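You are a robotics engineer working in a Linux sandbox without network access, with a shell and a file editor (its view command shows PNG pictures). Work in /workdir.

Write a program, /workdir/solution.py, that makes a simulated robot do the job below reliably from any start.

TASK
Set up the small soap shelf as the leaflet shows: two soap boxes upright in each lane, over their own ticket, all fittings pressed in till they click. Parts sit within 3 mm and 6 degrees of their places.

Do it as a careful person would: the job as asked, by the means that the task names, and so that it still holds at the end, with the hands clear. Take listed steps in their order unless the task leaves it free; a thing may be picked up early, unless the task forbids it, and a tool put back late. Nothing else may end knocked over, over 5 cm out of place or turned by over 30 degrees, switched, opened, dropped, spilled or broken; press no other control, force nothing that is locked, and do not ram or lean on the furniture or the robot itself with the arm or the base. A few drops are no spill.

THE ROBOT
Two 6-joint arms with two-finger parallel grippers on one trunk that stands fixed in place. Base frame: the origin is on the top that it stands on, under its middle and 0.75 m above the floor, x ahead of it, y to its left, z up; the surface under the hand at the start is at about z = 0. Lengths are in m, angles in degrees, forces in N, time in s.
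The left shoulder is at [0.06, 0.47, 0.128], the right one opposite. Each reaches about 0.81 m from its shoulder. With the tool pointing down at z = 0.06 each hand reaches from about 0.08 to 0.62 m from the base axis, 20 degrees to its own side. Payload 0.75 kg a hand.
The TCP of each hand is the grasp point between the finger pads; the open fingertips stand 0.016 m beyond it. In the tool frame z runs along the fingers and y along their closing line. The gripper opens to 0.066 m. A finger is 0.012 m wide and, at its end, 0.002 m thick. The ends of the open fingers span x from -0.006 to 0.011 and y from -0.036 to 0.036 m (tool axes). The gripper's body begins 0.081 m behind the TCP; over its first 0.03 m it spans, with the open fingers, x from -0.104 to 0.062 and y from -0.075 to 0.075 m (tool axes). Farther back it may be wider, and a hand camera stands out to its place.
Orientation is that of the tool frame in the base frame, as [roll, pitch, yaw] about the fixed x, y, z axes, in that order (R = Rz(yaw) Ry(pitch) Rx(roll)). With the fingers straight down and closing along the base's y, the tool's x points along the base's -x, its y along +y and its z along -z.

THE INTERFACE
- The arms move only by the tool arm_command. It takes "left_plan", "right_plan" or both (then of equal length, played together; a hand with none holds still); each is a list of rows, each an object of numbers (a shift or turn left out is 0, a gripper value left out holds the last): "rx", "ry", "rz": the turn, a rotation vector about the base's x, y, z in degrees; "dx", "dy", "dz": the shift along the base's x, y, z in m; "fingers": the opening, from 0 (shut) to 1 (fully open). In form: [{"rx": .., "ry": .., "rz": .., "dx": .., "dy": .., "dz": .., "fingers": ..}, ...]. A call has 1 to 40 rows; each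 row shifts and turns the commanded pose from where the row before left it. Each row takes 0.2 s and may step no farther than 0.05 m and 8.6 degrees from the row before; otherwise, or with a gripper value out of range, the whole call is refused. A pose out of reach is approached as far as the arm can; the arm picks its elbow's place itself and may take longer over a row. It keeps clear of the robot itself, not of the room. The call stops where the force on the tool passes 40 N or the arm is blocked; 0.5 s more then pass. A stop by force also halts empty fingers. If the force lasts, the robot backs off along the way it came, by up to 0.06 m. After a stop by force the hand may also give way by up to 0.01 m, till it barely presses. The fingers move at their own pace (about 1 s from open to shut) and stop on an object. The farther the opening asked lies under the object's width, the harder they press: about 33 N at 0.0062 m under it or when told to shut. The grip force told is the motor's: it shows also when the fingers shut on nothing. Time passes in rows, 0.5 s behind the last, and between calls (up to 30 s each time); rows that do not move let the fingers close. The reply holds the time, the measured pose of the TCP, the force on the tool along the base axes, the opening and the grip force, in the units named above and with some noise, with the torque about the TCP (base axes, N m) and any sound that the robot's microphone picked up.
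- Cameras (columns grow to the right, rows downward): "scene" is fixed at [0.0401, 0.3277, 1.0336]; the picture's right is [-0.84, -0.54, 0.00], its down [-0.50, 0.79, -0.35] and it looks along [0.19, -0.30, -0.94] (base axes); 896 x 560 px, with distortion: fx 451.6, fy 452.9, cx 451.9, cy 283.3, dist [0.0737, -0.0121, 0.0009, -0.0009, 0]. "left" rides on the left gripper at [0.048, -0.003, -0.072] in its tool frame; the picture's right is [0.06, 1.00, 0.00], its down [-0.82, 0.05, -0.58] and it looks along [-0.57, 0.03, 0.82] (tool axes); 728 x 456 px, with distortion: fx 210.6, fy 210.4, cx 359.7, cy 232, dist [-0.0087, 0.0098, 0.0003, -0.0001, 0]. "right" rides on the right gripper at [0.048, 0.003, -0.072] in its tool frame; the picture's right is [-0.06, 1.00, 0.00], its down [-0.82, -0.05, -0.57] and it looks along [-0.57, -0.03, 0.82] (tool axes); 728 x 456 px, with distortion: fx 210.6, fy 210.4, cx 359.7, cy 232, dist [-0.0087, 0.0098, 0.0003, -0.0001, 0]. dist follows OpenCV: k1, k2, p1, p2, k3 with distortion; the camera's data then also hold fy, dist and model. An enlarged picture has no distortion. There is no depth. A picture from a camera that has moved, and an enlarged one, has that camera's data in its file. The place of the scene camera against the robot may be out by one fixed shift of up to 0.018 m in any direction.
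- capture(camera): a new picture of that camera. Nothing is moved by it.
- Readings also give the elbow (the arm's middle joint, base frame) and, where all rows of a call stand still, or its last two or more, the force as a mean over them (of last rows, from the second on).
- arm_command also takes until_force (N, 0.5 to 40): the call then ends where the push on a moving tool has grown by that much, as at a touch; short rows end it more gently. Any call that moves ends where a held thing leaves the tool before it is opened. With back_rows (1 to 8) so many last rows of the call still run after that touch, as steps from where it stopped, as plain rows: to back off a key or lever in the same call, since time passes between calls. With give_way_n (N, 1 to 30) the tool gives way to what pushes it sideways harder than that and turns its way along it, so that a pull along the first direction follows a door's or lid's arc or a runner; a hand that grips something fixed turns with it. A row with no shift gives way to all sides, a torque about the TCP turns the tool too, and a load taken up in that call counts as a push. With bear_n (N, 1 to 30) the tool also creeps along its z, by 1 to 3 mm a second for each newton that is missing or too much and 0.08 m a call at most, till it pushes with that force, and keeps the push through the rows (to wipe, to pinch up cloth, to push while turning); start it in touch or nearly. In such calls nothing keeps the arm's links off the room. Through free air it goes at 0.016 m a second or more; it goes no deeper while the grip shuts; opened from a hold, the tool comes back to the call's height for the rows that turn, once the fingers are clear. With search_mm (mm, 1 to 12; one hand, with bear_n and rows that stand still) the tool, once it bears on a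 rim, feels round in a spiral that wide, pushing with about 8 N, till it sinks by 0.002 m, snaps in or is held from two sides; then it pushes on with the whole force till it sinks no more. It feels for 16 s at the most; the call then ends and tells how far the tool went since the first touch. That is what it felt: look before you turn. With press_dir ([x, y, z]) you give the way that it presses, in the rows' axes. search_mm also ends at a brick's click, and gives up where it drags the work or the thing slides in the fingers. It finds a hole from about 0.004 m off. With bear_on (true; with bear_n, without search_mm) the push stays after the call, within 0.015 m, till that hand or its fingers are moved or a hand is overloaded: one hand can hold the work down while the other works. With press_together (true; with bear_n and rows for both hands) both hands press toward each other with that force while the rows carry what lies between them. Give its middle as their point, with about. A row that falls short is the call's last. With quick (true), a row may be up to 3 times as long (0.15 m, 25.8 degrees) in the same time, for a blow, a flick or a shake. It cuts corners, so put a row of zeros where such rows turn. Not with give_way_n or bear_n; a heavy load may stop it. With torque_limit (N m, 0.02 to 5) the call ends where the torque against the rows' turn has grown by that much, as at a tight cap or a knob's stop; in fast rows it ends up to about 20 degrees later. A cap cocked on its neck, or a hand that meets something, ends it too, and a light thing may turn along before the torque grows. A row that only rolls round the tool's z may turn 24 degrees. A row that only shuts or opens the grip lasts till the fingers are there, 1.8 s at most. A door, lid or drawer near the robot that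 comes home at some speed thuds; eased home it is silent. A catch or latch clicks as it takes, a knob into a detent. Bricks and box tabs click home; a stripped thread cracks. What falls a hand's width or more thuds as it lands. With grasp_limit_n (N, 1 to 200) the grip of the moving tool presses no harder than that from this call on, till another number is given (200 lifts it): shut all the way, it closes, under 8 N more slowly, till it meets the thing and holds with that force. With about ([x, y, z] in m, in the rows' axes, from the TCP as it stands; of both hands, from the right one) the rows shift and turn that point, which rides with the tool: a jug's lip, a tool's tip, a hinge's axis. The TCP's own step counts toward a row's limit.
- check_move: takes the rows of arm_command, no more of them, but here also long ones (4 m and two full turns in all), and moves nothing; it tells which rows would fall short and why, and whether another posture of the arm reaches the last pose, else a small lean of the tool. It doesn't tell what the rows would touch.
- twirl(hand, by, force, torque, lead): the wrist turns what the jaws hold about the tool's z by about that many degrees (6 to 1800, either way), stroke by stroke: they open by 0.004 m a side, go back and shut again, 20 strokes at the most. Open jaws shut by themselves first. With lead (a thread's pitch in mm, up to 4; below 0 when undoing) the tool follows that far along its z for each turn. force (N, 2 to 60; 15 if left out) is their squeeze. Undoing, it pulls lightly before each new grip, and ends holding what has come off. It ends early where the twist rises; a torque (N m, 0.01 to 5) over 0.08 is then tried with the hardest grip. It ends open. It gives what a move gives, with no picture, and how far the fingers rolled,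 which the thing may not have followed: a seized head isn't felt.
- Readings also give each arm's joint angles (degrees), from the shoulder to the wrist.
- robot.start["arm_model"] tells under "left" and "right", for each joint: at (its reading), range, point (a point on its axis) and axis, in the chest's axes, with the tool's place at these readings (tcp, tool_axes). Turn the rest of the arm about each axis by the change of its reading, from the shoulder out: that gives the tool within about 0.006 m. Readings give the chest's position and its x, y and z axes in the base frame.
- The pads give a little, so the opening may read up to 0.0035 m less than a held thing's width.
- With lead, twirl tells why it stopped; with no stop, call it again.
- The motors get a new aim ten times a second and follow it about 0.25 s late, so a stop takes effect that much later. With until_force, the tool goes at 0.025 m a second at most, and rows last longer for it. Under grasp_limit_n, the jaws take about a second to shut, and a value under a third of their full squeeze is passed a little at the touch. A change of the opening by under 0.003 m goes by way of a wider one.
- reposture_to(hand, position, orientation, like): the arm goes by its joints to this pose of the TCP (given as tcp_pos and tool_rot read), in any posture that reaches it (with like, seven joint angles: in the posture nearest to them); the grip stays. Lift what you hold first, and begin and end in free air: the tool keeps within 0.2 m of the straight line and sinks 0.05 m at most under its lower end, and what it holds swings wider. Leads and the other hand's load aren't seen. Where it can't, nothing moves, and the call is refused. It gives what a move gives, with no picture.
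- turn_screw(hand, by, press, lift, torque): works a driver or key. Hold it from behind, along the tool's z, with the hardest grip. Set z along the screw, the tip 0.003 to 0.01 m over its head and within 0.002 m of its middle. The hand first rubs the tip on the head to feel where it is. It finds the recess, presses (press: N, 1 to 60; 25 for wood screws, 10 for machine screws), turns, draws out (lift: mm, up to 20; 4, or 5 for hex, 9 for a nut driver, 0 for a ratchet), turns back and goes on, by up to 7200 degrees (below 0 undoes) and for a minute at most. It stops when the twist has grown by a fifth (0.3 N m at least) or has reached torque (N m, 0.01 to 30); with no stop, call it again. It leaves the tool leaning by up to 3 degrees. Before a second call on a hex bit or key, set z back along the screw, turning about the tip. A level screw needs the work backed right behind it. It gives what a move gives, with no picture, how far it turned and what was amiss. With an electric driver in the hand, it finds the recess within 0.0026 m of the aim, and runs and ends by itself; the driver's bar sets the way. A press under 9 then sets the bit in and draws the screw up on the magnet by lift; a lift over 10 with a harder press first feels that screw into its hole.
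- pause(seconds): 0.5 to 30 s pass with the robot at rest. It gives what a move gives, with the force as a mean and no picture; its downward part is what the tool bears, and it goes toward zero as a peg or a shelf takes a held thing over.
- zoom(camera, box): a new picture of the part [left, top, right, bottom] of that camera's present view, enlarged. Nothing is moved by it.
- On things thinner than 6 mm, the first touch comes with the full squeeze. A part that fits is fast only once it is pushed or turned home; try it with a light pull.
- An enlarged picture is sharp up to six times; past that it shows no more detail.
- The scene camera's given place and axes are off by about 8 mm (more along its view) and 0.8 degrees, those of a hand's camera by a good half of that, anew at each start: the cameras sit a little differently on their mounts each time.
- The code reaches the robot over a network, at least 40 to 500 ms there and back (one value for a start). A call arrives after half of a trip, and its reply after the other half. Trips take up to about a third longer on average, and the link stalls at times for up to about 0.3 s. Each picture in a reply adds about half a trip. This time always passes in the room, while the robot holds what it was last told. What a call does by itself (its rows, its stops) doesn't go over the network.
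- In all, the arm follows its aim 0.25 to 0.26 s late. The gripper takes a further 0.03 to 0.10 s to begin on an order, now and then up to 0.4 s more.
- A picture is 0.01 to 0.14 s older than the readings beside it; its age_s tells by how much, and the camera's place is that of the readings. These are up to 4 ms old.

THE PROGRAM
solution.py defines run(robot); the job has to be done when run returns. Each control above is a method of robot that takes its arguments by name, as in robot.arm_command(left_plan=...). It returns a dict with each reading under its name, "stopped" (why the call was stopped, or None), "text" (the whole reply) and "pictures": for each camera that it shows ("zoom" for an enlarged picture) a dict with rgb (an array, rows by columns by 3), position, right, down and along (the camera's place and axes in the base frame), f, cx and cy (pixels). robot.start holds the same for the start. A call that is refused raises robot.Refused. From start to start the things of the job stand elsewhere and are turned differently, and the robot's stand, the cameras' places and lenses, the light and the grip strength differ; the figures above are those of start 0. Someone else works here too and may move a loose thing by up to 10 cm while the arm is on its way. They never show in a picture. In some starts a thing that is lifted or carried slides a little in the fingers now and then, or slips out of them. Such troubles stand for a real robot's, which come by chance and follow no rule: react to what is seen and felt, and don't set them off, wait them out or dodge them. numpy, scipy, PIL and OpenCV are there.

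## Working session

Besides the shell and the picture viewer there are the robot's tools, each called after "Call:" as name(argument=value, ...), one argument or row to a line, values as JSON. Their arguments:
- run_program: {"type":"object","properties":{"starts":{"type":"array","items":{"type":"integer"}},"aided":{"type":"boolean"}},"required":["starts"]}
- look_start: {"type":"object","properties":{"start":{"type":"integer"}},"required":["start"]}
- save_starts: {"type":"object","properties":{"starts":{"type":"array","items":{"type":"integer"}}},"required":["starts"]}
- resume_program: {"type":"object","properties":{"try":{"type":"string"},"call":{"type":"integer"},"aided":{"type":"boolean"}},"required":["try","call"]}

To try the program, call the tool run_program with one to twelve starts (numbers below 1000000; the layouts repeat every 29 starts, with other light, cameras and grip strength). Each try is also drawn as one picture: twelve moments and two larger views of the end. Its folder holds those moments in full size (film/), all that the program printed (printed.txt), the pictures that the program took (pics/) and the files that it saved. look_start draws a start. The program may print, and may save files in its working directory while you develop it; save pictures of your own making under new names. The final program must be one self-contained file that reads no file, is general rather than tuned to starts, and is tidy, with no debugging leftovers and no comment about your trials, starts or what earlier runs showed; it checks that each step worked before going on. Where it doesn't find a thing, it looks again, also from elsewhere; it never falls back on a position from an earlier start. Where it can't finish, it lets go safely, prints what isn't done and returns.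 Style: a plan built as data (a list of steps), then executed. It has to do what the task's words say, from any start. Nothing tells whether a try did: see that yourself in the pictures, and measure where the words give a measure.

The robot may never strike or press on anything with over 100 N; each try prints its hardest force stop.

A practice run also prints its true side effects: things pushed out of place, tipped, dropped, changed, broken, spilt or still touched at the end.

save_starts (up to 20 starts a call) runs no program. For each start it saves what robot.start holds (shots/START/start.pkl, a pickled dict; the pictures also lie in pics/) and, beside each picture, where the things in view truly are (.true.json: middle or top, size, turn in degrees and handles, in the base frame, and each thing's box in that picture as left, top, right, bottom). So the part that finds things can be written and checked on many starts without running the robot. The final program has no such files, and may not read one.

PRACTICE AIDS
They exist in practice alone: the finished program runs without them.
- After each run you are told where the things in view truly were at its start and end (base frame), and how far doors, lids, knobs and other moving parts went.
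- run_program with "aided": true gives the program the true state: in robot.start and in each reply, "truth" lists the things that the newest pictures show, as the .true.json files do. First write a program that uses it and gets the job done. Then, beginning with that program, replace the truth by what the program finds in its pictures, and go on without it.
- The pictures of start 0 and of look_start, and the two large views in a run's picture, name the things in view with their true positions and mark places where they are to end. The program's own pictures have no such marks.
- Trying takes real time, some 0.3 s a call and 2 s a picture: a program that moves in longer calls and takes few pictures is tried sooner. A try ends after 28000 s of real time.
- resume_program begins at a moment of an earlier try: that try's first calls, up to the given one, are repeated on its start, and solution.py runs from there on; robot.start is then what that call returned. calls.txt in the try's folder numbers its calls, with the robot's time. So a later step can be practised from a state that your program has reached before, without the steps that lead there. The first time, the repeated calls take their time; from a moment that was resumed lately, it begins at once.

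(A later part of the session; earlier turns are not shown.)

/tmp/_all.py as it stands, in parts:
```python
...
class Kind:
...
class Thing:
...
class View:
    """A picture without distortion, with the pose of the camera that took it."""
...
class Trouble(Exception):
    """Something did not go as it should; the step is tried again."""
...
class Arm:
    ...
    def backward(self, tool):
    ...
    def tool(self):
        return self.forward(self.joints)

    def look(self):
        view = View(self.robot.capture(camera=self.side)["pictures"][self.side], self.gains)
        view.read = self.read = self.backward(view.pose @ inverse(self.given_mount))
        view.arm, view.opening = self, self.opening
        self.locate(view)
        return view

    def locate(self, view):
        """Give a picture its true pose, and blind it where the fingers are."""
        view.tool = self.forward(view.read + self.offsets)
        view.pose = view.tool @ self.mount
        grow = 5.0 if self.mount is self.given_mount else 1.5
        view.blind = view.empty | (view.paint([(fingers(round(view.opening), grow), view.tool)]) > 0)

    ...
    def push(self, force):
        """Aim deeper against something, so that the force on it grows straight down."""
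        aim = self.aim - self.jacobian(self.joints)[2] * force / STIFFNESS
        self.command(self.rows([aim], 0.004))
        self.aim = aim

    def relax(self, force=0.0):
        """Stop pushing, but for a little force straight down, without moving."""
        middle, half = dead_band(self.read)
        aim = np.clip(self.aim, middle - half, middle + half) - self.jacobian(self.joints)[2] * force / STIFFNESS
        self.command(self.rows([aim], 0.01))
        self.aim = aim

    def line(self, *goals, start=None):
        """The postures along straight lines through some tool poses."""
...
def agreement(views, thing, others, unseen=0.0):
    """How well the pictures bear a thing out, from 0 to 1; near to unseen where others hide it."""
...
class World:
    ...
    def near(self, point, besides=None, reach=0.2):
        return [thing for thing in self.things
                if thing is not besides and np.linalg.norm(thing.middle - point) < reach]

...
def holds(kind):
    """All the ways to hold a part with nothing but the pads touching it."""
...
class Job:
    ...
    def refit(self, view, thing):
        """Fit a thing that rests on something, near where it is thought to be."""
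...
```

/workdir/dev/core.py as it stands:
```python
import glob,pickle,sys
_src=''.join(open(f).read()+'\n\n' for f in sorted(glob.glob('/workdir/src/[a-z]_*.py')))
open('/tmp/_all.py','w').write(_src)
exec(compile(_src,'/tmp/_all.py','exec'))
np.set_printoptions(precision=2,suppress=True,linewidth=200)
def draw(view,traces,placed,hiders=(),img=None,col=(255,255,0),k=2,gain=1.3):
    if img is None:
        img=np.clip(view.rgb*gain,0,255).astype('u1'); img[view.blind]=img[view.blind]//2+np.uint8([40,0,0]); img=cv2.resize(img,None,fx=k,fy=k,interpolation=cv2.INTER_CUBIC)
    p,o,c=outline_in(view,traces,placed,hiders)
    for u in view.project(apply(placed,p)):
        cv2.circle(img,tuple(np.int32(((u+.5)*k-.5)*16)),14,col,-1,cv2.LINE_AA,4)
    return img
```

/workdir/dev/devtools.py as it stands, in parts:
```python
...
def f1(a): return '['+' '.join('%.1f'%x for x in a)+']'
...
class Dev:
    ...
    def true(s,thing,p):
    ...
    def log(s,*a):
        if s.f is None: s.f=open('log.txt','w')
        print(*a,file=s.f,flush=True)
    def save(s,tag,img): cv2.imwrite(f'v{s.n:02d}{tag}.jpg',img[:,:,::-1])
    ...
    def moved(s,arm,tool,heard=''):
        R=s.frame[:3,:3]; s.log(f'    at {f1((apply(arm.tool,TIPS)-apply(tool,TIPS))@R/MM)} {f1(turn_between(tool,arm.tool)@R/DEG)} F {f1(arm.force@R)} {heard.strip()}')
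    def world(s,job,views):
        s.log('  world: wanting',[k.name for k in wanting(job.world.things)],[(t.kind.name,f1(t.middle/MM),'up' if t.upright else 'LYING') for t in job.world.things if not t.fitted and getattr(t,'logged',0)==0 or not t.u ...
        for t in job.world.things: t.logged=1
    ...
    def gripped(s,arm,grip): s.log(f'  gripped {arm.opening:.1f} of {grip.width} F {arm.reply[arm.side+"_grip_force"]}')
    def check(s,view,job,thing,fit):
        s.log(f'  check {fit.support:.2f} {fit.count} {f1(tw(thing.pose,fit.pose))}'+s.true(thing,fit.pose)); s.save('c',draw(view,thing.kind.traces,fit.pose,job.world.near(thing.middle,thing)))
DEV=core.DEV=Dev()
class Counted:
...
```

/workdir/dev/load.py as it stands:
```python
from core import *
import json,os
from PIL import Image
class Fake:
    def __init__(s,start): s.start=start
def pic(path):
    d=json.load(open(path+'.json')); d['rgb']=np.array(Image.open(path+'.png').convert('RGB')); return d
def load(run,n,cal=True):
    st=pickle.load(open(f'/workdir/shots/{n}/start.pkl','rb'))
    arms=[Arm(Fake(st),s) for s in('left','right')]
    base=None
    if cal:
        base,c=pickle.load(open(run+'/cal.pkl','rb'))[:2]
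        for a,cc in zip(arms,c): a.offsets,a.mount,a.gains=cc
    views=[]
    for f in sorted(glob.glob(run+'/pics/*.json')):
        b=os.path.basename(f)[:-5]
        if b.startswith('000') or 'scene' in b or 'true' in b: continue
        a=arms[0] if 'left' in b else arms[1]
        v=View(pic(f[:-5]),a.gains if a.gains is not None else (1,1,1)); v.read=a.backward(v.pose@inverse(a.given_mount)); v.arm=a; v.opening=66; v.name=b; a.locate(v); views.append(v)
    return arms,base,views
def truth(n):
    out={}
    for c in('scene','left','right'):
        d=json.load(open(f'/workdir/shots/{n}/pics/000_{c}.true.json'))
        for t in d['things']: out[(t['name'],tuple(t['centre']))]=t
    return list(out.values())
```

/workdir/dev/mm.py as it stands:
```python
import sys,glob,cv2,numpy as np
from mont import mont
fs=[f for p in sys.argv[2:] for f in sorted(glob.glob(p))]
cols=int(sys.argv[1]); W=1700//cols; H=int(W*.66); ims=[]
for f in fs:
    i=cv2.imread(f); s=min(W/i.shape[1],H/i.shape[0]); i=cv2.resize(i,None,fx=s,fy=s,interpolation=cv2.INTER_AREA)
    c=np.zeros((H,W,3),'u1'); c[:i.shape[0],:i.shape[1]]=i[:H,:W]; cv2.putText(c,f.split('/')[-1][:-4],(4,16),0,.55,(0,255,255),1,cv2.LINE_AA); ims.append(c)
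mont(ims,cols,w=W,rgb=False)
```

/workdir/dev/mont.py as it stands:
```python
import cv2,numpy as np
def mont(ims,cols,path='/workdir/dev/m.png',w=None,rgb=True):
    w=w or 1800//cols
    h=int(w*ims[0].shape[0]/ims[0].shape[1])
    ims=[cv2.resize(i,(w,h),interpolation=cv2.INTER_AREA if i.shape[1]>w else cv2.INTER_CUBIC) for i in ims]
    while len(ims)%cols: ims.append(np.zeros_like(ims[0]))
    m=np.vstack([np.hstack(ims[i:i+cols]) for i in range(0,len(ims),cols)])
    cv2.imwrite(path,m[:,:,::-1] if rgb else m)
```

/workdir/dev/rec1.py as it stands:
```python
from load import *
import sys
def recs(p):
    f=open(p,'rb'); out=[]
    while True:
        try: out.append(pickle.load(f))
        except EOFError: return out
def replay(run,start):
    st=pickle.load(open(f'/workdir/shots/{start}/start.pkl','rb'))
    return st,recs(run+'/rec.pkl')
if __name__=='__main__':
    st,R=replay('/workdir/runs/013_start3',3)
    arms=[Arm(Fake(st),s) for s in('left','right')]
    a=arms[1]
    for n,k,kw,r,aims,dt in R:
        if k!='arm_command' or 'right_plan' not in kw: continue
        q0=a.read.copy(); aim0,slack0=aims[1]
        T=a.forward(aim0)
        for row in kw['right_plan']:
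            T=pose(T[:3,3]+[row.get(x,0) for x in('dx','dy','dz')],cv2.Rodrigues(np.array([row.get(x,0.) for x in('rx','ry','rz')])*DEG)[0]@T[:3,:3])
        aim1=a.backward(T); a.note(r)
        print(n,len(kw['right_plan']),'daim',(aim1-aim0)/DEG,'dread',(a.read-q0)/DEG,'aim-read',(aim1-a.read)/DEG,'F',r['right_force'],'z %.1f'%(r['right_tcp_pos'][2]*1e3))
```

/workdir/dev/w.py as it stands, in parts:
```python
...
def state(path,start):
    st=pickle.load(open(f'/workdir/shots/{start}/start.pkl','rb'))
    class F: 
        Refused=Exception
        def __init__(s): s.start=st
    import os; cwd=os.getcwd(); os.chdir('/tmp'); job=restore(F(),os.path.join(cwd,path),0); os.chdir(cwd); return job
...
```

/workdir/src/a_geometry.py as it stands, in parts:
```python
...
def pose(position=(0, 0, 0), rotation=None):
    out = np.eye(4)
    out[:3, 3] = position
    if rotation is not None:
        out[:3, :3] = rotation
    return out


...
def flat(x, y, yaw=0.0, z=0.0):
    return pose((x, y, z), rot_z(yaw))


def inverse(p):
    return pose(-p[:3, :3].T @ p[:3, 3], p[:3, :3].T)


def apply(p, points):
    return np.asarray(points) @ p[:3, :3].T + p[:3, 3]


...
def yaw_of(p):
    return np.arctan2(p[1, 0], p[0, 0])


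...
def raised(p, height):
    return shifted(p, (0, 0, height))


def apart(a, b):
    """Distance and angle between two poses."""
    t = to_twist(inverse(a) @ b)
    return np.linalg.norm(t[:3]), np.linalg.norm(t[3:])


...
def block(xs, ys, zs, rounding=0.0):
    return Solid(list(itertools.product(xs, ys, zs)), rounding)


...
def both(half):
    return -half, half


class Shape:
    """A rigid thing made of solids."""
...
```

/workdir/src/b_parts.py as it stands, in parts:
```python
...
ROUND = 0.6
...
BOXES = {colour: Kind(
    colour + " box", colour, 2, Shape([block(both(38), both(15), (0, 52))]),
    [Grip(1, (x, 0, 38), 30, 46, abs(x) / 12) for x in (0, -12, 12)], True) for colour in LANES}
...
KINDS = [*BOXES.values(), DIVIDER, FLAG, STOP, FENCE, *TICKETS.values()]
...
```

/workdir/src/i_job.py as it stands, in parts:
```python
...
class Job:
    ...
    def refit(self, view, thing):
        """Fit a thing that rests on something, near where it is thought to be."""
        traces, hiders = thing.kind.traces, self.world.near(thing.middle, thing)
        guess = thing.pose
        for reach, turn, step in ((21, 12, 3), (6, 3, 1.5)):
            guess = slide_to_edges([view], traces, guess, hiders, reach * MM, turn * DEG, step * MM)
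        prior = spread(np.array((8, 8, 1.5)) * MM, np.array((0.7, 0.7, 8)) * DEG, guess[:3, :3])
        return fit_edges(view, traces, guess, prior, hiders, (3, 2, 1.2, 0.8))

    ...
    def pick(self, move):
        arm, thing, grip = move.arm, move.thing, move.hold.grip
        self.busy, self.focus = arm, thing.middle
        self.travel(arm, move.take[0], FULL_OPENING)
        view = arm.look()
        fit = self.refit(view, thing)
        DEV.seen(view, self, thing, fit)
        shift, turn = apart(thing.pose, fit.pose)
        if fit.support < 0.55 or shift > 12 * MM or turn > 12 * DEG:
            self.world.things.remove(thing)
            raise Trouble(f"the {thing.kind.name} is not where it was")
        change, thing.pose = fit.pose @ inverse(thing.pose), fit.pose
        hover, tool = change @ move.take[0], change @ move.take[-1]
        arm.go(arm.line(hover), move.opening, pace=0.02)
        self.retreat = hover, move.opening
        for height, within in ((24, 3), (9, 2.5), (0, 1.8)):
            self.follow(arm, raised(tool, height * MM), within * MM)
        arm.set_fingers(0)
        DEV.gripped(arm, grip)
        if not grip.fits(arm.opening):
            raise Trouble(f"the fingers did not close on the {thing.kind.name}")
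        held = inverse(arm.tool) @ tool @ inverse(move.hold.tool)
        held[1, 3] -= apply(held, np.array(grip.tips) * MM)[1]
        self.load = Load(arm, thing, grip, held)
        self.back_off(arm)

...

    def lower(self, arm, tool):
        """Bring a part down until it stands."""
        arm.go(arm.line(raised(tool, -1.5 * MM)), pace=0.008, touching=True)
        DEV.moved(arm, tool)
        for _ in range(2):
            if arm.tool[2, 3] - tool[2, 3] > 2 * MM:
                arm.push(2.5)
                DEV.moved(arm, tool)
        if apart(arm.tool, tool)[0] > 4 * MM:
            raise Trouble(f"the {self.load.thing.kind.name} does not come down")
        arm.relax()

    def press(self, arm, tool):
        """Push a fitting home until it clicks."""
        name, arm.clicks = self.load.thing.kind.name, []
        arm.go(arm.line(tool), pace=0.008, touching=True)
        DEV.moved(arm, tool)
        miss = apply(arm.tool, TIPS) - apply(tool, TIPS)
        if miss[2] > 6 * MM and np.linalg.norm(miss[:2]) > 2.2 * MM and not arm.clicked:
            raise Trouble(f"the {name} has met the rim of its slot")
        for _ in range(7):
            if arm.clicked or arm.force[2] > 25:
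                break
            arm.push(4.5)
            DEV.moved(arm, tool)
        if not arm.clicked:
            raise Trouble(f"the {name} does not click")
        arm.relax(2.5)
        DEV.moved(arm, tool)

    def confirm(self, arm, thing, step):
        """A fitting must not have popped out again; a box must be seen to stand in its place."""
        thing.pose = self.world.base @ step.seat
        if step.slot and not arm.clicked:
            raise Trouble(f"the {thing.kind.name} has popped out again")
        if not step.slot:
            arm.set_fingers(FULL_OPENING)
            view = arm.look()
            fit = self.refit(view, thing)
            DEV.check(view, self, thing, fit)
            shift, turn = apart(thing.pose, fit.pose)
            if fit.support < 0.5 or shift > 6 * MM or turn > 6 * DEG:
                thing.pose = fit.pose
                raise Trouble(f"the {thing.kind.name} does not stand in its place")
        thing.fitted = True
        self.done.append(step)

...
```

```bash
cd /workdir; for s in 0 1 2 4; do awk -v s=$s '/^#/{n=substr($1,2); l=$0} /check/{ if ($2<0.7) print s,n,substr(l,1,70),$0}' runs/017_start$s/log.txt; done | cut -c1-190
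```

```text
0 7 #7 call 197 t=430 the front fence at -84, -36 mm on the base left fina   check 0.65 95 [1.6 0.4 -0.1 -0.2 0.0 -0.0] | true-mine [-1.6 -1.5 0.6] yaw 1.0 tilt 0 vs 0.2
0 16 #16 call 394 t=790 the olive box at 0, 13.5 mm on the base right final   check 0.47 51 [0.6 2.8 -0.0 -0.1 0.0 -0.2] | true-mine [-2.6 4.6 0.0] yaw 0.2 tilt 0 vs 0.1
0 23 #23 call 539 t=1023 the lavender ticket at -84, -64.7 mm on the base l   check 0.62 95 [1.9 -0.7 0.2 -0.4 -0.1 0.2] | true-mine [-1.9 0.3 0.3] yaw -0.2 tilt 4 vs 0.4
1 14 #14 call 349 t=654 the olive box at 0, 13.5 mm on the base right final   check 0.68 109 [-0.7 -0.1 0.2 -0.1 0.0 -1.0] | true-mine [-1.4 1.5 -0.1] yaw 1.0 tilt 0 vs 0.1
1 20 #20 call 473 t=871 the lavender ticket at -84, -64.7 mm on the base le   check 0.68 103 [0.3 -0.6 -0.6 -0.2 -0.0 0.5] | true-mine [-0.3 0.2 1.1] yaw -0.5 tilt 1 vs 0.2
1 22 #22 call 533 t=957 the orange ticket at 84, -64.7 mm on the base left    check 0.55 84 [0.3 0.4 -0.6 0.2 0.1 -0.2] | far
2 13 #13 call 330 t=647 the lavender box at -84, 13.5 mm on the base right    check 0.68 67 [5.2 0.1 0.1 -0.2 -0.0 -0.5] | true-mine [-6.6 0.3 1.0] yaw 0.5 tilt 1 vs 0.2
2 15 #15 call 375 t=722 the orange box at 84, 13.5 mm on the base right fin   check 0.69 110 [-0.1 -0.8 0.5 -0.4 0.7 0.3] | true-mine [-0.7 0.3 -0.5] yaw -0.3 tilt 0 vs 0.8
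2 20 #20 call 486 t=758 the olive ticket at 0, -64.7 mm on the base right f   check 0.32 48 [-0.6 0.4 0.2 -0.0 -0.0 -1.1] | far
4 5 #5 call 167 t=359 the front fence at -84, -36 mm on the base left fina   check 0.66 82 [-1.4 -0.4 0.7 0.2 -0.0 -0.1] | far
4 8 #8 call 226 t=485 the front fence at 84, -36 mm on the base left final   check 0.64 85 [-0.6 0.4 0.2 0.2 -0.0 -0.7] | true-mine [0.4 -0.3 1.3] yaw 0.7 tilt 0 vs 0.2
4 17 #17 call 407 t=797 the olive box at 0, 13.5 mm on the base left final    check 0.63 98 [0.8 -6.7 1.1 -0.1 0.1 0.1] | true-mine [-1.3 6.2 -1.1] yaw -0.1 tilt 0 vs 0.1
4 23 #23 call 545 t=1033 the lavender ticket at -84, -64.7 mm on the base l   check 0.65 99 [-0.1 -0.2 -0.3 -0.5 -0.1 0.4] | true-mine [-0.2 0.6 0.8] yaw -0.4 tilt 3 vs 0.5
```

```bash
cd /workdir/dev; python3 mm.py 2 '../runs/017_start0/v16c.jpg' '../runs/017_start2/v13c.jpg' '../runs/017_start4/v17c.jpg' '../runs/017_start0/v23c.jpg'
```

```text
(no output)
```

View /workdir/dev/m.png

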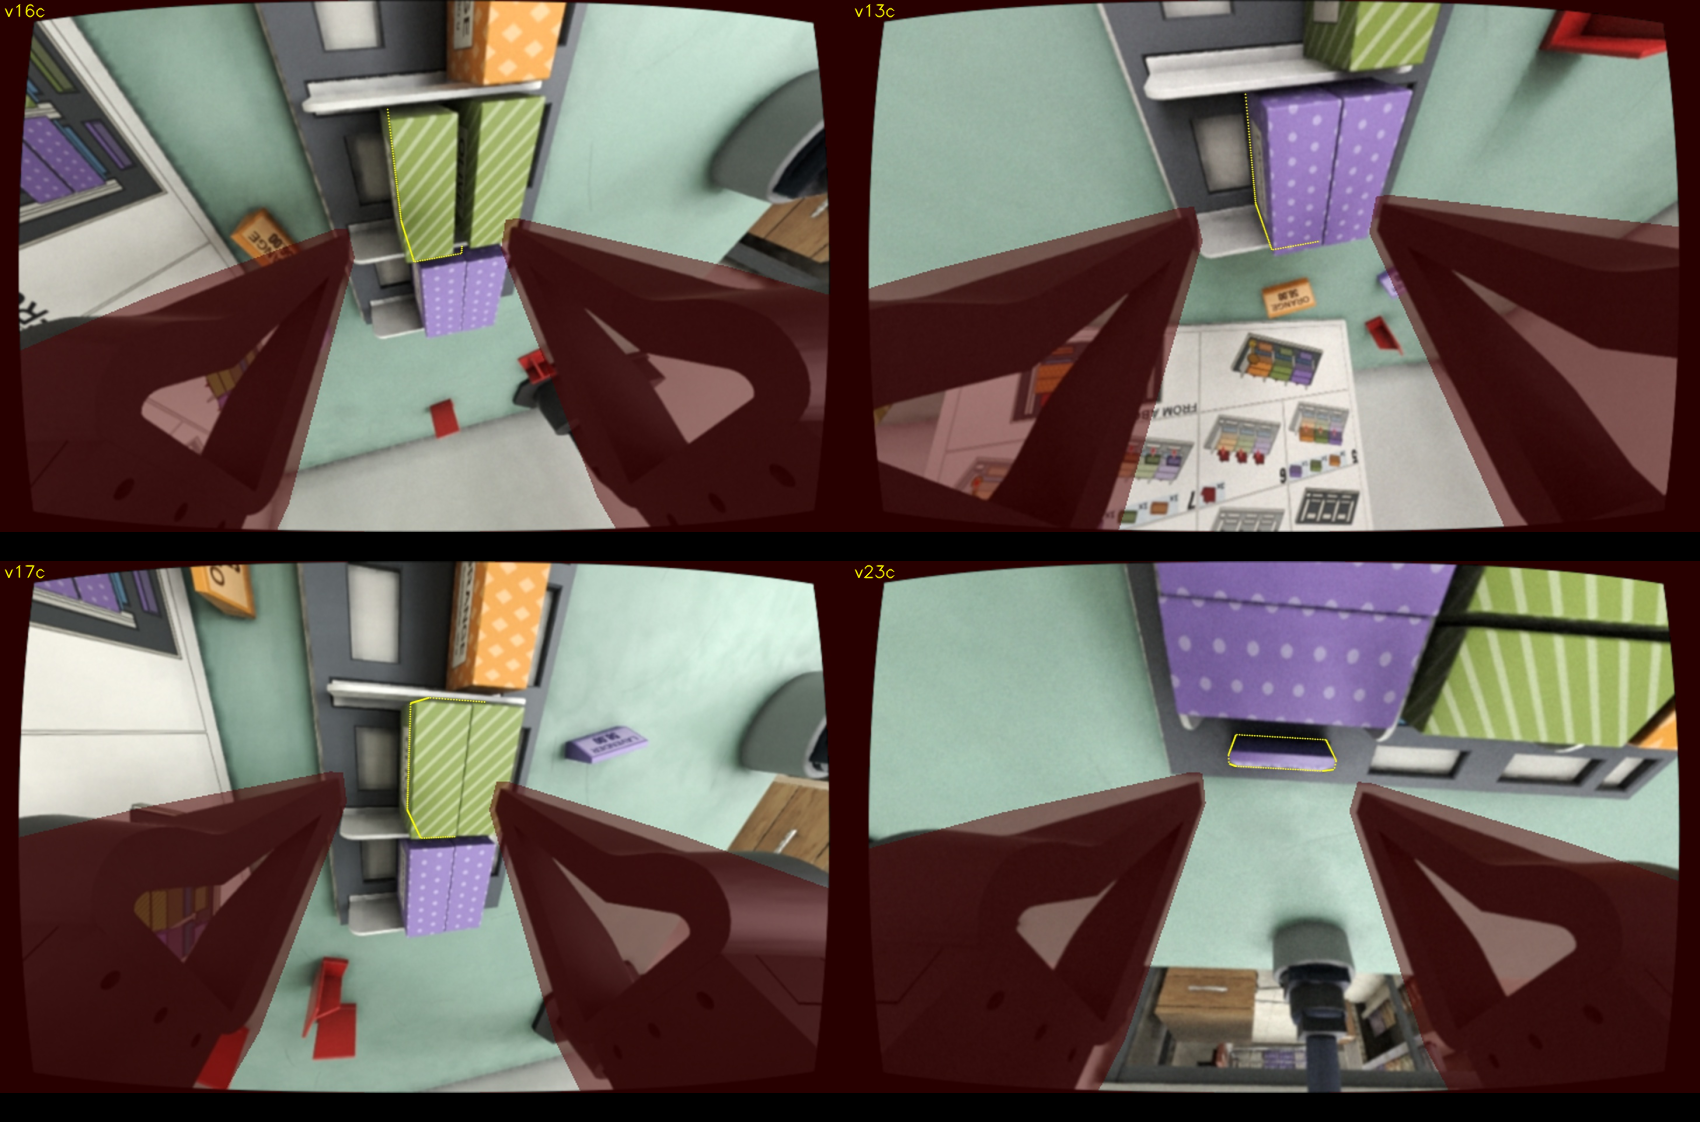

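```bash
cd /workdir; grep -A16 "^#16 " runs/017_start0/log.txt | cut -c1-150; cat > dev/fin.py <<'E'
from rec1 import *
from devtools import f1
def final(run):
    "last known true place of each thing against its seat"
    seats={}; base=None
    for n,k,kw,r,aims,dt in recs(run+'/rec.pkl'):
        T=r.get('truth') or []
        T=T['things'] if isinstance(T,dict) else T
        for t in T:
            if 'base' in t['name']: base=flat(*t['centre'][:2],t['yaw']*DEG)
        if base is None: continue
        for t in T:
            p=apply(inverse(base),t['centre'])/MM
            c=[(np.linalg.norm(p-s.place-s.kind.shape.middle/MM),i) for i,s in enumerate(PLAN) if s.kind.name.split()[-1] in t['name'] and (s.kind.colour not in LANES or s.kind.colour in t['name'])]
            if c and min(c)[0]<14:
                i=min(c)[1]; seats[i]=(n,p-PLAN[i].place-PLAN[i].kind.shape.middle/MM,(t['yaw']-yaw_of(base)/DEG+90)%(180 if PLAN[i].kind.two_faced else 360)-90,t['tilt'])
    return seats
if __name__=='__main__':
  for run in sys.argv[1:]:
    S=final(run); print(run[-12:],'boxes',' '.join(f1(S[i][1])+'%.0f'%S[i][2] for i in range(7,13) if i in S),'| odd',[(i,n,f1(d),round(y),t) for i,(n,d,y,t) in S.items() if not 7<=i<13 and (np.abs(d).max()>1.4 or abs(y)>2 or t>2)],'unseen',[i for i in range(19) if i not in S])
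E
cd dev; python3 fin.py ../runs/017_*
```

```text
#16 call 394 t=790 the olive box at 0, 13.5 mm on the base right final from [402.7 -239.8 26.0] tips (0, 0, 38) slant 5/13
  seen 0.92 195 [0.6 -0.6 -2.6 -0.0 0.5 -0.4] | true-mine [1.0 0.1 2.7] yaw -0.0 tilt 0 vs 0.5
    at [-0.7 -0.6 1.1] [-0.1 -0.2 0.1] F [-2.3 1.7 2.4] 
    at [0.5 -0.8 0.6] [-0.1 -0.1 0.2] F [-1.0 1.1 2.5] 
    at [0.0 0.0 0.4] [0.0 0.1 -0.1] F [-1.3 0.9 2.7] 
  gripped 29.3 of 30 F 33.3
  held 0.97 114 [-0.1 0.3 -0.2 0.3 0.0 -0.2] open 29.3 | true-mine [0.3 0.1 2.5] yaw 1.0 tilt 10 vs 10.5
  base 0.76 106 [0.3 -0.0 -0.7 0.1 -0.1 0.1]
    at [0.9 0.3 -0.4] [0.0 0.4 0.0] F [8.0 -5.6 -2.6] 
    at [-0.4 -0.2 -0.5] [-0.0 -0.3 -0.0] F [-10.3 8.1 0.7] 
    at [-0.1 0.1 0.8] [-0.0 -0.1 0.1] F [-9.2 7.6 -0.8] 
    at [-0.1 0.7 -0.6] [0.1 0.0 0.1] F [-8.4 6.6 -1.3] 
  check 0.47 51 [0.6 2.8 -0.0 -0.1 0.0 -0.2] | true-mine [-2.6 4.6 0.0] yaw 0.2 tilt 0 vs 0.1
#17 call 413 t=821 the orange box at 84, 13.5 mm on the base right final from [400.4 -385.4 26.0] tips (0, 0, 38) slant 10/16
  seen 1.00 211 [0.2 0.5 -2.9 0.0 0.3 -0.1] | true-mine [1.8 1.2 2.9] yaw 0.1 tilt 0 vs 0.3
    at [-0.7 -0.3 0.8] [-0.2 0.1 -0.2] F [0.9 1.9 2.9] 
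    at [-0.8 -0.9 0.6] [0.2 0.1 -0.0] F [-0.3 -0.1 2.5] 
s/017_start0 boxes [-2.0 -0.0 0.0]0 [1.0 -1.0 0.0]0 [-1.0 -0.0 0.0]0 [-1.0 -1.5 0.0]0 [-2.0 0.5 0.0]0 [-1.0 -0.5 0.0]0 | odd [(16, 630, '[0.0 -0.3 0.5]', 0, 4)] unseen [6, 13, 18]
s/017_start1 boxes [1.0 1.0 0.0]0 [1.0 2.0 0.0]0 [0.0 2.0 1.0]0 [1.0 -0.5 0.0]0 [-1.0 1.5 0.0]0 [1.0 1.5 0.0]0 | odd [(6, 607, '[0.0 0.0 1.5]', 0, 0)] unseen [4, 14, 17, 18]
s/017_start2 boxes [-1.9 1.4 0.0]-1 [-1.1 0.3 0.0]0 [-1.9 0.9 0.0]0 [-1.3 0.5 0.0]-1 [-0.3 0.4 0.0]-1 [-0.4 -0.3 0.0]0 | odd [] unseen [4, 14, 17, 18]
s/017_start4 boxes [0.4 0.9 0.0]0 [-0.6 0.0 1.0]0 [-0.5 2.1 1.0]0 [-0.6 -0.5 0.0]0 [-0.5 0.5 0.0]0 [-0.4 1.6 0.0]0 | odd [(5, 645, '[-0.3 -0.0 1.5]', 0, 0), (6, 645, '[-0.2 -0.9 1.5]', 0, 0), (16, 645, '[-0.3 0.6 0.5]', 0, 3)] unseen [4, 13, 17, 18]
```

```bash
cd /workdir/dev; ls ../runs/017_start0/pics | sed -n '70,78p'; cat > t20.py <<'E'
from w import *
import re,os
def seen_events(run,start):
    R=recs(run+'/rec.pkl'); caps=[(n,kw['camera'],r) for n,k,kw,r,_,_ in R if k=='capture']
    files=sorted(f[:-5] for f in glob.glob(run+'/pics/*.json') if 'true' not in f and not os.path.basename(f).startswith('000'))
    assert len(files)==len(caps),(len(files),len(caps))
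    for m in re.finditer(r'#\d+ call (\d+) t=\d+ the (.*) at .* from \[(.*?)\]',open(run+'/log.txt').read()):
        n=int(m[1]); job=state(f'{run}/state{n}.pkl',start); at=np.array(m[3].split(),float)*MM
        th=min(job.world.things,key=lambda t:np.linalg.norm(t.middle-at))
        i=[c[0]>n for c in caps].index(True); a=job.arms[caps[i][1]=='right']
        v=View(pic(files[i]),a.gains); v.read=a.backward(v.pose@inverse(a.given_mount)); v.arm=a; v.opening=66; a.locate(v)
        yield job,th,v
if __name__=='__main__':
    out={}
    shapes={'box':[Shape([block(both(38-s),both(15-s),(0,52-s),r)]) for s,r in((0,0),(0,1),(0,2),(.25,0),(.25,1),(.5,0))]}
    for s in(0,1,2,4):
        for job,th,v in seen_events(f'../runs/017_start{s}',s):
            k=th.kind.name.split()[-1]; row=[]
            for sh in shapes.get(k,[th.kind.shape]):
                t=Thing(Kind('x',th.kind.colour,1,sh,[],True),th.pose); job.world.things.remove(th); f=job.refit(v,t); job.world.things.append(th); row+=[(f.pose[2,3]-th.pose[2,3])/MM,f.support]
            if row[1]>.6: out.setdefault(k,[]).append(row)
    for k,v in out.items(): print(k,len(v),np.mean(v,0),np.std(v,0)[::2])
E
python3 t20.py
```

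```text
088_left.png
092_right.json
092_right.png
095_right.json
095_right.png
097_right.json
097_right.png
100_right.json
100_right.png
divider 18 [0.34 0.99] [0.42]
fence 14 [-0.37  0.89] [0.42]
box 30 [-1.72  0.95 -0.79  0.95 -0.03  0.95 -0.44  0.96  0.47  0.95  0.8   0.95] [1.38 1.38 1.36 1.37 1.37 1.32]
stop 16 [-1.12  0.98] [0.89]
ticket 12 [-0.71  0.89] [1.15]
flag 4 [-0.47  0.95] [0.34]
```

```bash
cd /workdir; cat > dev/ed.py <<'E'
def sub(f,a,b):
    f='/workdir/'+f; s=open(f).read(); assert s.count(a)==1,(f,a,s.count(a)); open(f,'w').write(s.replace(a,b))
def cut(f,a,b,new):
    f='/workdir/'+f; s=open(f).read(); assert s.count(a)==1,(a,s.count(a)); i=s.index(a); j=s.index(b,i+1) if b else len(s); open(f,'w').write(s[:i]+new+s[j:])
E
cd dev; python3 - <<'E'
from ed import *
sub('src/b_parts.py',"Shape([block(both(38), both(15), (0, 52))])","Shape([block(both(37.8), both(14.8), (0, 51.9), ROUND)])")
f='src/i_job.py'
sub(f,"np.array((8, 8, 1.5)) * MM","np.array((8, 8, 0.6)) * MM")
cut(f,"    def lower(self","    def press(self",'''    def lower(self, arm, tool):
        """Bring a part down until it stands."""
        arm.go(arm.line(raised(tool, -MM)), pace=0.008, touching=True)
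        DEV.moved(arm, tool)
        for _ in range(3):
            height = arm.tool[2, 3]
            arm.push(2.2)
            DEV.moved(arm, tool)
            if height - MM < arm.tool[2, 3] < tool[2, 3] + 2.5 * MM:
                break
        if apart(arm.tool, tool)[0] > 5 * MM:
            raise Trouble(f"the {self.load.thing.kind.name} does not come down as it should")
        arm.relax(1.0)
        DEV.moved(arm, tool)

''')
cut(f,"            view = arm.look()\n            fit = self.refit(view, thing)\n            DEV.check","        thing.fitted = True",'''            view, others = arm.look(), self.world.near(thing.middle, thing)
            seen = max(agreement([view], Thing(thing.kind, thing.pose @ flat(0, back * MM)), others)
                       for back in (0, 3, 6))
            DEV.check(view, self, thing, seen)
            if seen < 0.55:
                raise Trouble(f"the {thing.kind.name} does not stand in its place")
''')
cut('dev/devtools.py',"    def check(s","DEV=core.DEV",'''    def check(s,view,job,thing,seen):
        s.log(f'  check {seen:.2f}'+s.true(thing,thing.pose)); s.save('c',draw(view,thing.kind.traces,thing.pose,job.world.near(thing.middle,thing)))
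''')
E
python3 -c "
from devtools import *
print([len(holds(k)) for k in KINDS])"; timeout 500 python3 t14.py ../runs/017_start0/state8*.pkl 9
```

```text
[138, 138, 138, 196, 46, 155, 66, 184, 184, 184]
../runs/017_start0/state81.pkl 23s ['divider:l0/0 RELAY[301.9 220.0][140.0 100.0] 1s', 'back stop:l30/30 RELAY[112.4 295.9][140.0 60.0] 5s', 'back stop:l40/50 RELAY[163.1 340.8][140.0 -260.0] 1s']
9 40s ['lavender box:r15/15 RELAY[345.0 -148.9][140.0 140.0] 2s', 'olive box:r15/15 RELAY[497.7 -59.0][140.0 140.0] 2s', 'lavender box:r5/5 RELAY[123.6 -251.5][140.0 -60.0] 2s', 'olive box:r0/0 RELAY[271.3 -252.3][140.0 -60.0] 2s', 'back stop:l16/0 RELAY[699.5 456.3][220.0 140.0] 5s']
```

Call:
run_program(
  starts=[3,5,6,7],
  aided=true,
)

```text
start 3: the program ran to its end; ended at 1030 s after 545 calls; force stops 0; side effects: none; picture: runs/018_start3/film.png
truly, at the start (base frame, m): slotted shelf base middle [0.378, 0.05, 0.011], turned -90.0 degrees; lavender soap box middle [0.594, -0.257, 0.026], turned 88.0 degrees; lavender soap box middle [0.405, -0.165, 0.026], turned -42.0 degrees; olive soap box middle [0.404, -0.355, 0.026], turned -1.0 degrees; olive soap box middle [0.101, -0.174, 0.026], turned 101.0 degrees; orange soap box middle [0.303, -0.302, 0.026], turned -59.0 degrees; orange soap box middle [0.222, -0.002, 0.026], turned -173.0 degrees; lane divider middle [0.216, 0.204, 0.023], turned 46.0 degrees; lane divider middle [0.258, 0.347, 0.023], turned -31.0 degrees; lane divider middle [0.25, 0.471, 0.023], turned -114.0 degrees; lane divider middle [0.413, 0.541, 0.023], turned -1.0 degrees; front fence middle [0.5, 0.141, 0.014], turned 71.0 degrees; back stop middle [0.595, 0.309, 0.028], turned -131.0 degrees; lavender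 price ticket middle [0.43, 0.258, 0.016], turned -141.0 degrees; front fence middle [0.637, 0.506, 0.014], turned 107.0 degrees; back stop middle [0.555, 0.402, 0.028], turned -117.0 degrees
truly, at the end (base frame, m): slotted shelf base middle [0.377, 0.05, 0.011], turned -90.0 degrees; lavender soap box middle [0.391, 0.134, 0.047], turned 90.0 degrees; lavender soap box middle [0.359, 0.134, 0.047], turned 90.0 degrees; olive soap box middle [0.359, 0.051, 0.047], turned 90.0 degrees; olive soap box middle [0.39, 0.05, 0.047], turned 90.0 degrees; orange soap box middle [0.39, -0.035, 0.047], turned 90.0 degrees; orange soap box middle [0.359, -0.034, 0.047], turned -90.0 degrees; lane divider middle [0.392, 0.176, 0.037], turned 90.0 degrees; lane divider middle [0.391, 0.008, 0.037], turned 90.0 degrees; lane divider middle [0.392, 0.092, 0.037], turned -90.0 degrees; lane divider middle [0.391, -0.076, 0.037], turned -90.0 degrees; front fence middle [0.342, 0.134, 0.028], turned 90.0 degrees; back stop middle [0.421, -0.035, 0.042], turned -90.0 degrees; lavender price ticket middle [0.313, 0.134, 0.029], turned -90.0 degrees; front fence middle [0.341, 0.05, 0.028], turned 90.0 degrees; back stop middle [0.422, 0.133, 0.042], turned -90.0 degrees
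At the lavender ticket at -84, -64.7 mm on the base: the lavender ticket is not where it was.
At the orange ticket at 84, -64.7 mm on the base: the orange ticket has slid in the fingers.
At the orange ticket at 84, -64.7 mm on the base: the orange ticket has slid in the fingers.
20 of 20 parts are in place.
cpu 135

start 5: the program ran to its end; ended at 1402 s after 743 calls; force stops 0; side effects: none; picture: runs/018_start5/film.png
truly, at the start (base frame, m): slotted shelf base middle [0.378, 0.05, 0.011], turned -90.0 degrees; lavender soap box middle [0.354, -0.292, 0.026], turned -106.0 degrees; lavender soap box middle [0.298, -0.379, 0.026], turned 170.0 degrees; olive soap box middle [0.273, -0.225, 0.026], turned -36.0 degrees; olive soap box middle [0.248, -0.118, 0.026], turned 86.0 degrees; orange soap box middle [0.512, -0.339, 0.026], turned 91.0 degrees; orange soap box middle [0.445, -0.283, 0.026], turned -86.0 degrees; lane divider middle [0.176, 0.13, 0.023], turned 56.0 degrees; lane divider middle [0.562, 0.396, 0.023], turned 0.0 degrees; lane divider middle [0.408, 0.349, 0.023], turned 135.0 degrees; lane divider middle [0.233, 0.479, 0.023], turned 148.0 degrees; front fence middle [0.445, 0.253, 0.014], turned -162.0 degrees; back stop middle [0.314, 0.439, 0.028], turned 2.0 degrees; lavender price ticket middle [0.507, 0.022, 0.016], turned -25.0 degrees; front fence middle [0.475, 0.546, 0.014], turned -161.0 degrees; back stop middle [0.494, 0.344, 0.028], turned -61.0 degrees
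truly, at the end (base frame, m): slotted shelf base middle [0.378, 0.05, 0.011], turned -90.0 degrees; lavender soap box middle [0.362, 0.134, 0.047], turned 90.0 degrees; lavender soap box middle [0.392, 0.133, 0.047], turned -90.0 degrees; olive soap box middle [0.391, 0.048, 0.047], turned 90.0 degrees; olive soap box middle [0.361, 0.05, 0.047], turned -90.0 degrees; orange soap box middle [0.36, -0.035, 0.047], turned 90.0 degrees; orange soap box middle [0.392, -0.036, 0.047], turned -90.0 degrees; lane divider middle [0.392, 0.092, 0.037], turned 90.0 degrees; lane divider middle [0.392, 0.008, 0.037], turned 90.0 degrees; lane divider middle [0.392, 0.176, 0.037], turned 90.0 degrees; lane divider middle [0.392, -0.076, 0.037], turned -90.0 degrees; front fence middle [0.342, -0.034, 0.028], turned 89.0 degrees; back stop middle [0.422, 0.05, 0.042], turned -90.0 degrees; lavender price ticket middle [0.313, 0.134, 0.029], turned -90.0 degrees; front fence middle [0.342, 0.134, 0.028], turned 90.0 degrees; back stop middle [0.422, 0.134, 0.042], turned -90.0 degrees
At the front fence at 84, -36 mm on the base: the front fence has slid in the fingers.
At the front fence at 84, -36 mm on the base: the front fence has slid in the fingers.
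At the back stop at 84, 44.4 mm on the base: the back stop has popped out again.
At the lavender ticket at -84, -64.7 mm on the base: something is in the way of the hand.
At the lavender ticket at -84, -64.7 mm on the base: the lavender ticket is not where it was.
At the lavender ticket at -84, -64.7 mm on the base: the lavender ticket is not where it was.
At the lavender ticket at -84, -64.7 mm on the base: the lavender ticket is not where it was.
At the orange ticket at 84, -64.7 mm on the base: the orange ticket has slid in the fingers.
At the flag at 134, -65 mm on the base: the flag has slid in the fingers.
At the flag at 134, -65 mm on the base: the flag does not click.
20 of 20 parts are in place.
cpu 224

start 6: the program ran to its end; ended at 1448 s after 698 calls; force stops 0; side effects: none; picture: runs/018_start6/film.png
truly, at the start (base frame, m): slotted shelf base middle [0.403, 0.045, 0.011], turned -90.0 degrees; lavender soap box middle [0.187, -0.335, 0.026], turned 91.0 degrees; lavender soap box middle [0.452, -0.197, 0.026], turned -66.0 degrees; olive soap box middle [0.183, -0.177, 0.026], turned 18.0 degrees; olive soap box middle [0.366, -0.204, 0.026], turned -116.0 degrees; orange soap box middle [0.461, -0.3, 0.026], turned 154.0 degrees; orange soap box middle [0.579, -0.247, 0.026], turned 4.0 degrees; lane divider middle [0.222, 0.234, 0.023], turned -89.0 degrees; lane divider middle [0.459, 0.253, 0.023], turned -80.0 degrees; lane divider middle [0.223, 0.169, 0.023], turned 70.0 degrees; lane divider middle [0.332, 0.46, 0.023], turned 95.0 degrees; front fence middle [0.166, 0.32, 0.014], turned 4.0 degrees; back stop middle [0.574, 0.499, 0.028], turned 88.0 degrees; lavender price ticket middle [0.339, 0.252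, 0.016], turned -179.0 degrees; front fence middle [0.518, 0.515, 0.014], turned -98.0 degrees; back stop middle [0.618, 0.31, 0.028], turned -3.0 degrees
truly, at the end (base frame, m): slotted shelf base middle [0.402, 0.045, 0.011], turned -90.0 degrees; lavender soap box middle [0.416, 0.13, 0.047], turned 91.0 degrees; lavender soap box middle [0.385, 0.129, 0.047], turned -90.0 degrees; olive soap box middle [0.416, 0.045, 0.047], turned 90.0 degrees; olive soap box middle [0.385, 0.044, 0.047], turned 90.0 degrees; orange soap box middle [0.385, -0.038, 0.047], turned -90.0 degrees; orange soap box middle [0.416, -0.04, 0.047], turned 90.0 degrees; lane divider middle [0.416, 0.003, 0.037], turned -90.0 degrees; lane divider middle [0.416, 0.087, 0.037], turned -90.0 degrees; lane divider middle [0.416, -0.081, 0.037], turned -90.0 degrees; lane divider middle [0.416, 0.171, 0.037], turned 90.0 degrees; front fence middle [0.366, 0.129, 0.028], turned -90.0 degrees; back stop middle [0.447, 0.045, 0.042], turned -90.0 degrees; lavender price ticket middle [0.337, 0.129, 0.03], turned -90.0 degrees; front fence middle [0.366, 0.045, 0.028], turned 90.0 degrees; back stop middle [0.447, -0.039, 0.042], turned -90.0 degrees
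At the back stop at 0, 44.4 mm on the base: the back stop has popped out again.
At the back stop at 0, 44.4 mm on the base: the back stop has popped out again.
At the olive ticket at 0, -64.7 mm on the base: the olive ticket has slid in the fingers.
At the flag at 134, -65 mm on the base: the flag does not click.
At the flag at 134, -65 mm on the base: the flag has slid in the fingers.
20 of 20 parts are in place.
cpu 149

start 7: the program ran to its end; ended at 1357 s after 672 calls; force stops 0; side effects: none; picture: runs/018_start7/film.png
truly, at the start (base frame, m): slotted shelf base middle [0.179, -0.008, 0.011], turned -84.0 degrees; lavender soap box middle [0.233, -0.398, 0.026], turned -168.0 degrees; lavender soap box middle [0.235, -0.306, 0.026], turned -115.0 degrees; olive soap box middle [0.564, -0.259, 0.026], turned -179.0 degrees; olive soap box middle [0.505, -0.408, 0.026], turned 174.0 degrees; orange soap box middle [0.401, -0.309, 0.026], turned -155.0 degrees; orange soap box middle [0.387, -0.032, 0.026], turned -6.0 degrees; lane divider middle [0.306, 0.357, 0.023], turned -90.0 degrees; lane divider middle [0.235, 0.197, 0.023], turned 93.0 degrees; lane divider middle [0.345, 0.309, 0.023], turned -94.0 degrees; lane divider middle [0.55, 0.372, 0.023], turned -110.0 degrees; front fence middle [0.447, 0.212, 0.014], turned -6.0 degrees; back stop middle [0.446, 0.318, 0.028], turned -4.0 degrees; lavender price ticket middle [0.327, -0.143, 0.016], turned -75.0 degrees; front fence middle [0.301, 0.498, 0.014], turned 74.0 degrees; back stop middle [0.434, 0.385, 0.028], turned 83.0 degrees
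truly, at the end (base frame, m): slotted shelf base middle [0.179, -0.008, 0.011], turned -84.0 degrees; lavender soap box middle [0.186, 0.078, 0.047], turned -84.0 degrees; lavender soap box middle [0.154, 0.075, 0.047], turned -85.0 degrees; olive soap box middle [0.162, -0.009, 0.047], turned -84.0 degrees; olive soap box middle [0.192, -0.005, 0.047], turned -84.0 degrees; orange soap box middle [0.168, -0.092, 0.047], turned -84.0 degrees; orange soap box middle [0.198, -0.088, 0.047], turned 96.0 degrees; lane divider middle [0.189, 0.035, 0.037], turned -84.0 degrees; lane divider middle [0.205, -0.132, 0.037], turned -84.0 degrees; lane divider middle [0.197, -0.048, 0.037], turned -84.0 degrees; lane divider middle [0.18, 0.119, 0.037], turned -84.0 degrees; front fence middle [0.135, 0.072, 0.028], turned -84.0 degrees; back stop middle [0.215, 0.08, 0.042], turned -84.0 degrees; lavender price ticket middle [0.106, 0.069, 0.029], turned -85.0 degrees; front fence middle [0.143, -0.011, 0.028], turned 96.0 degrees; back stop middle [0.231, -0.087, 0.042], turned -84.0 degrees
At the olive box at 0, 13.5 mm on the base: the fingers did not close on the olive box.
At the olive box at 0, 13.5 mm on the base: the fingers did not close on the olive box.
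At the olive box at 0, 13.5 mm on the base: the fingers did not close on the olive box.
At the olive box at 0, 13.5 mm on the base: the fingers did not close on the olive box.
At the olive box at 0, 13.5 mm on the base: the fingers did not close on the olive box.
At the olive box at 0, 13.5 mm on the base: the fingers did not close on the olive box.
At the olive box at 0, 13.5 mm on the base: the fingers did not close on the olive box.
At the back stop at 84, 44.4 mm on the base: the back stop does not click.
20 of 20 parts are in place.
cpu 221
```

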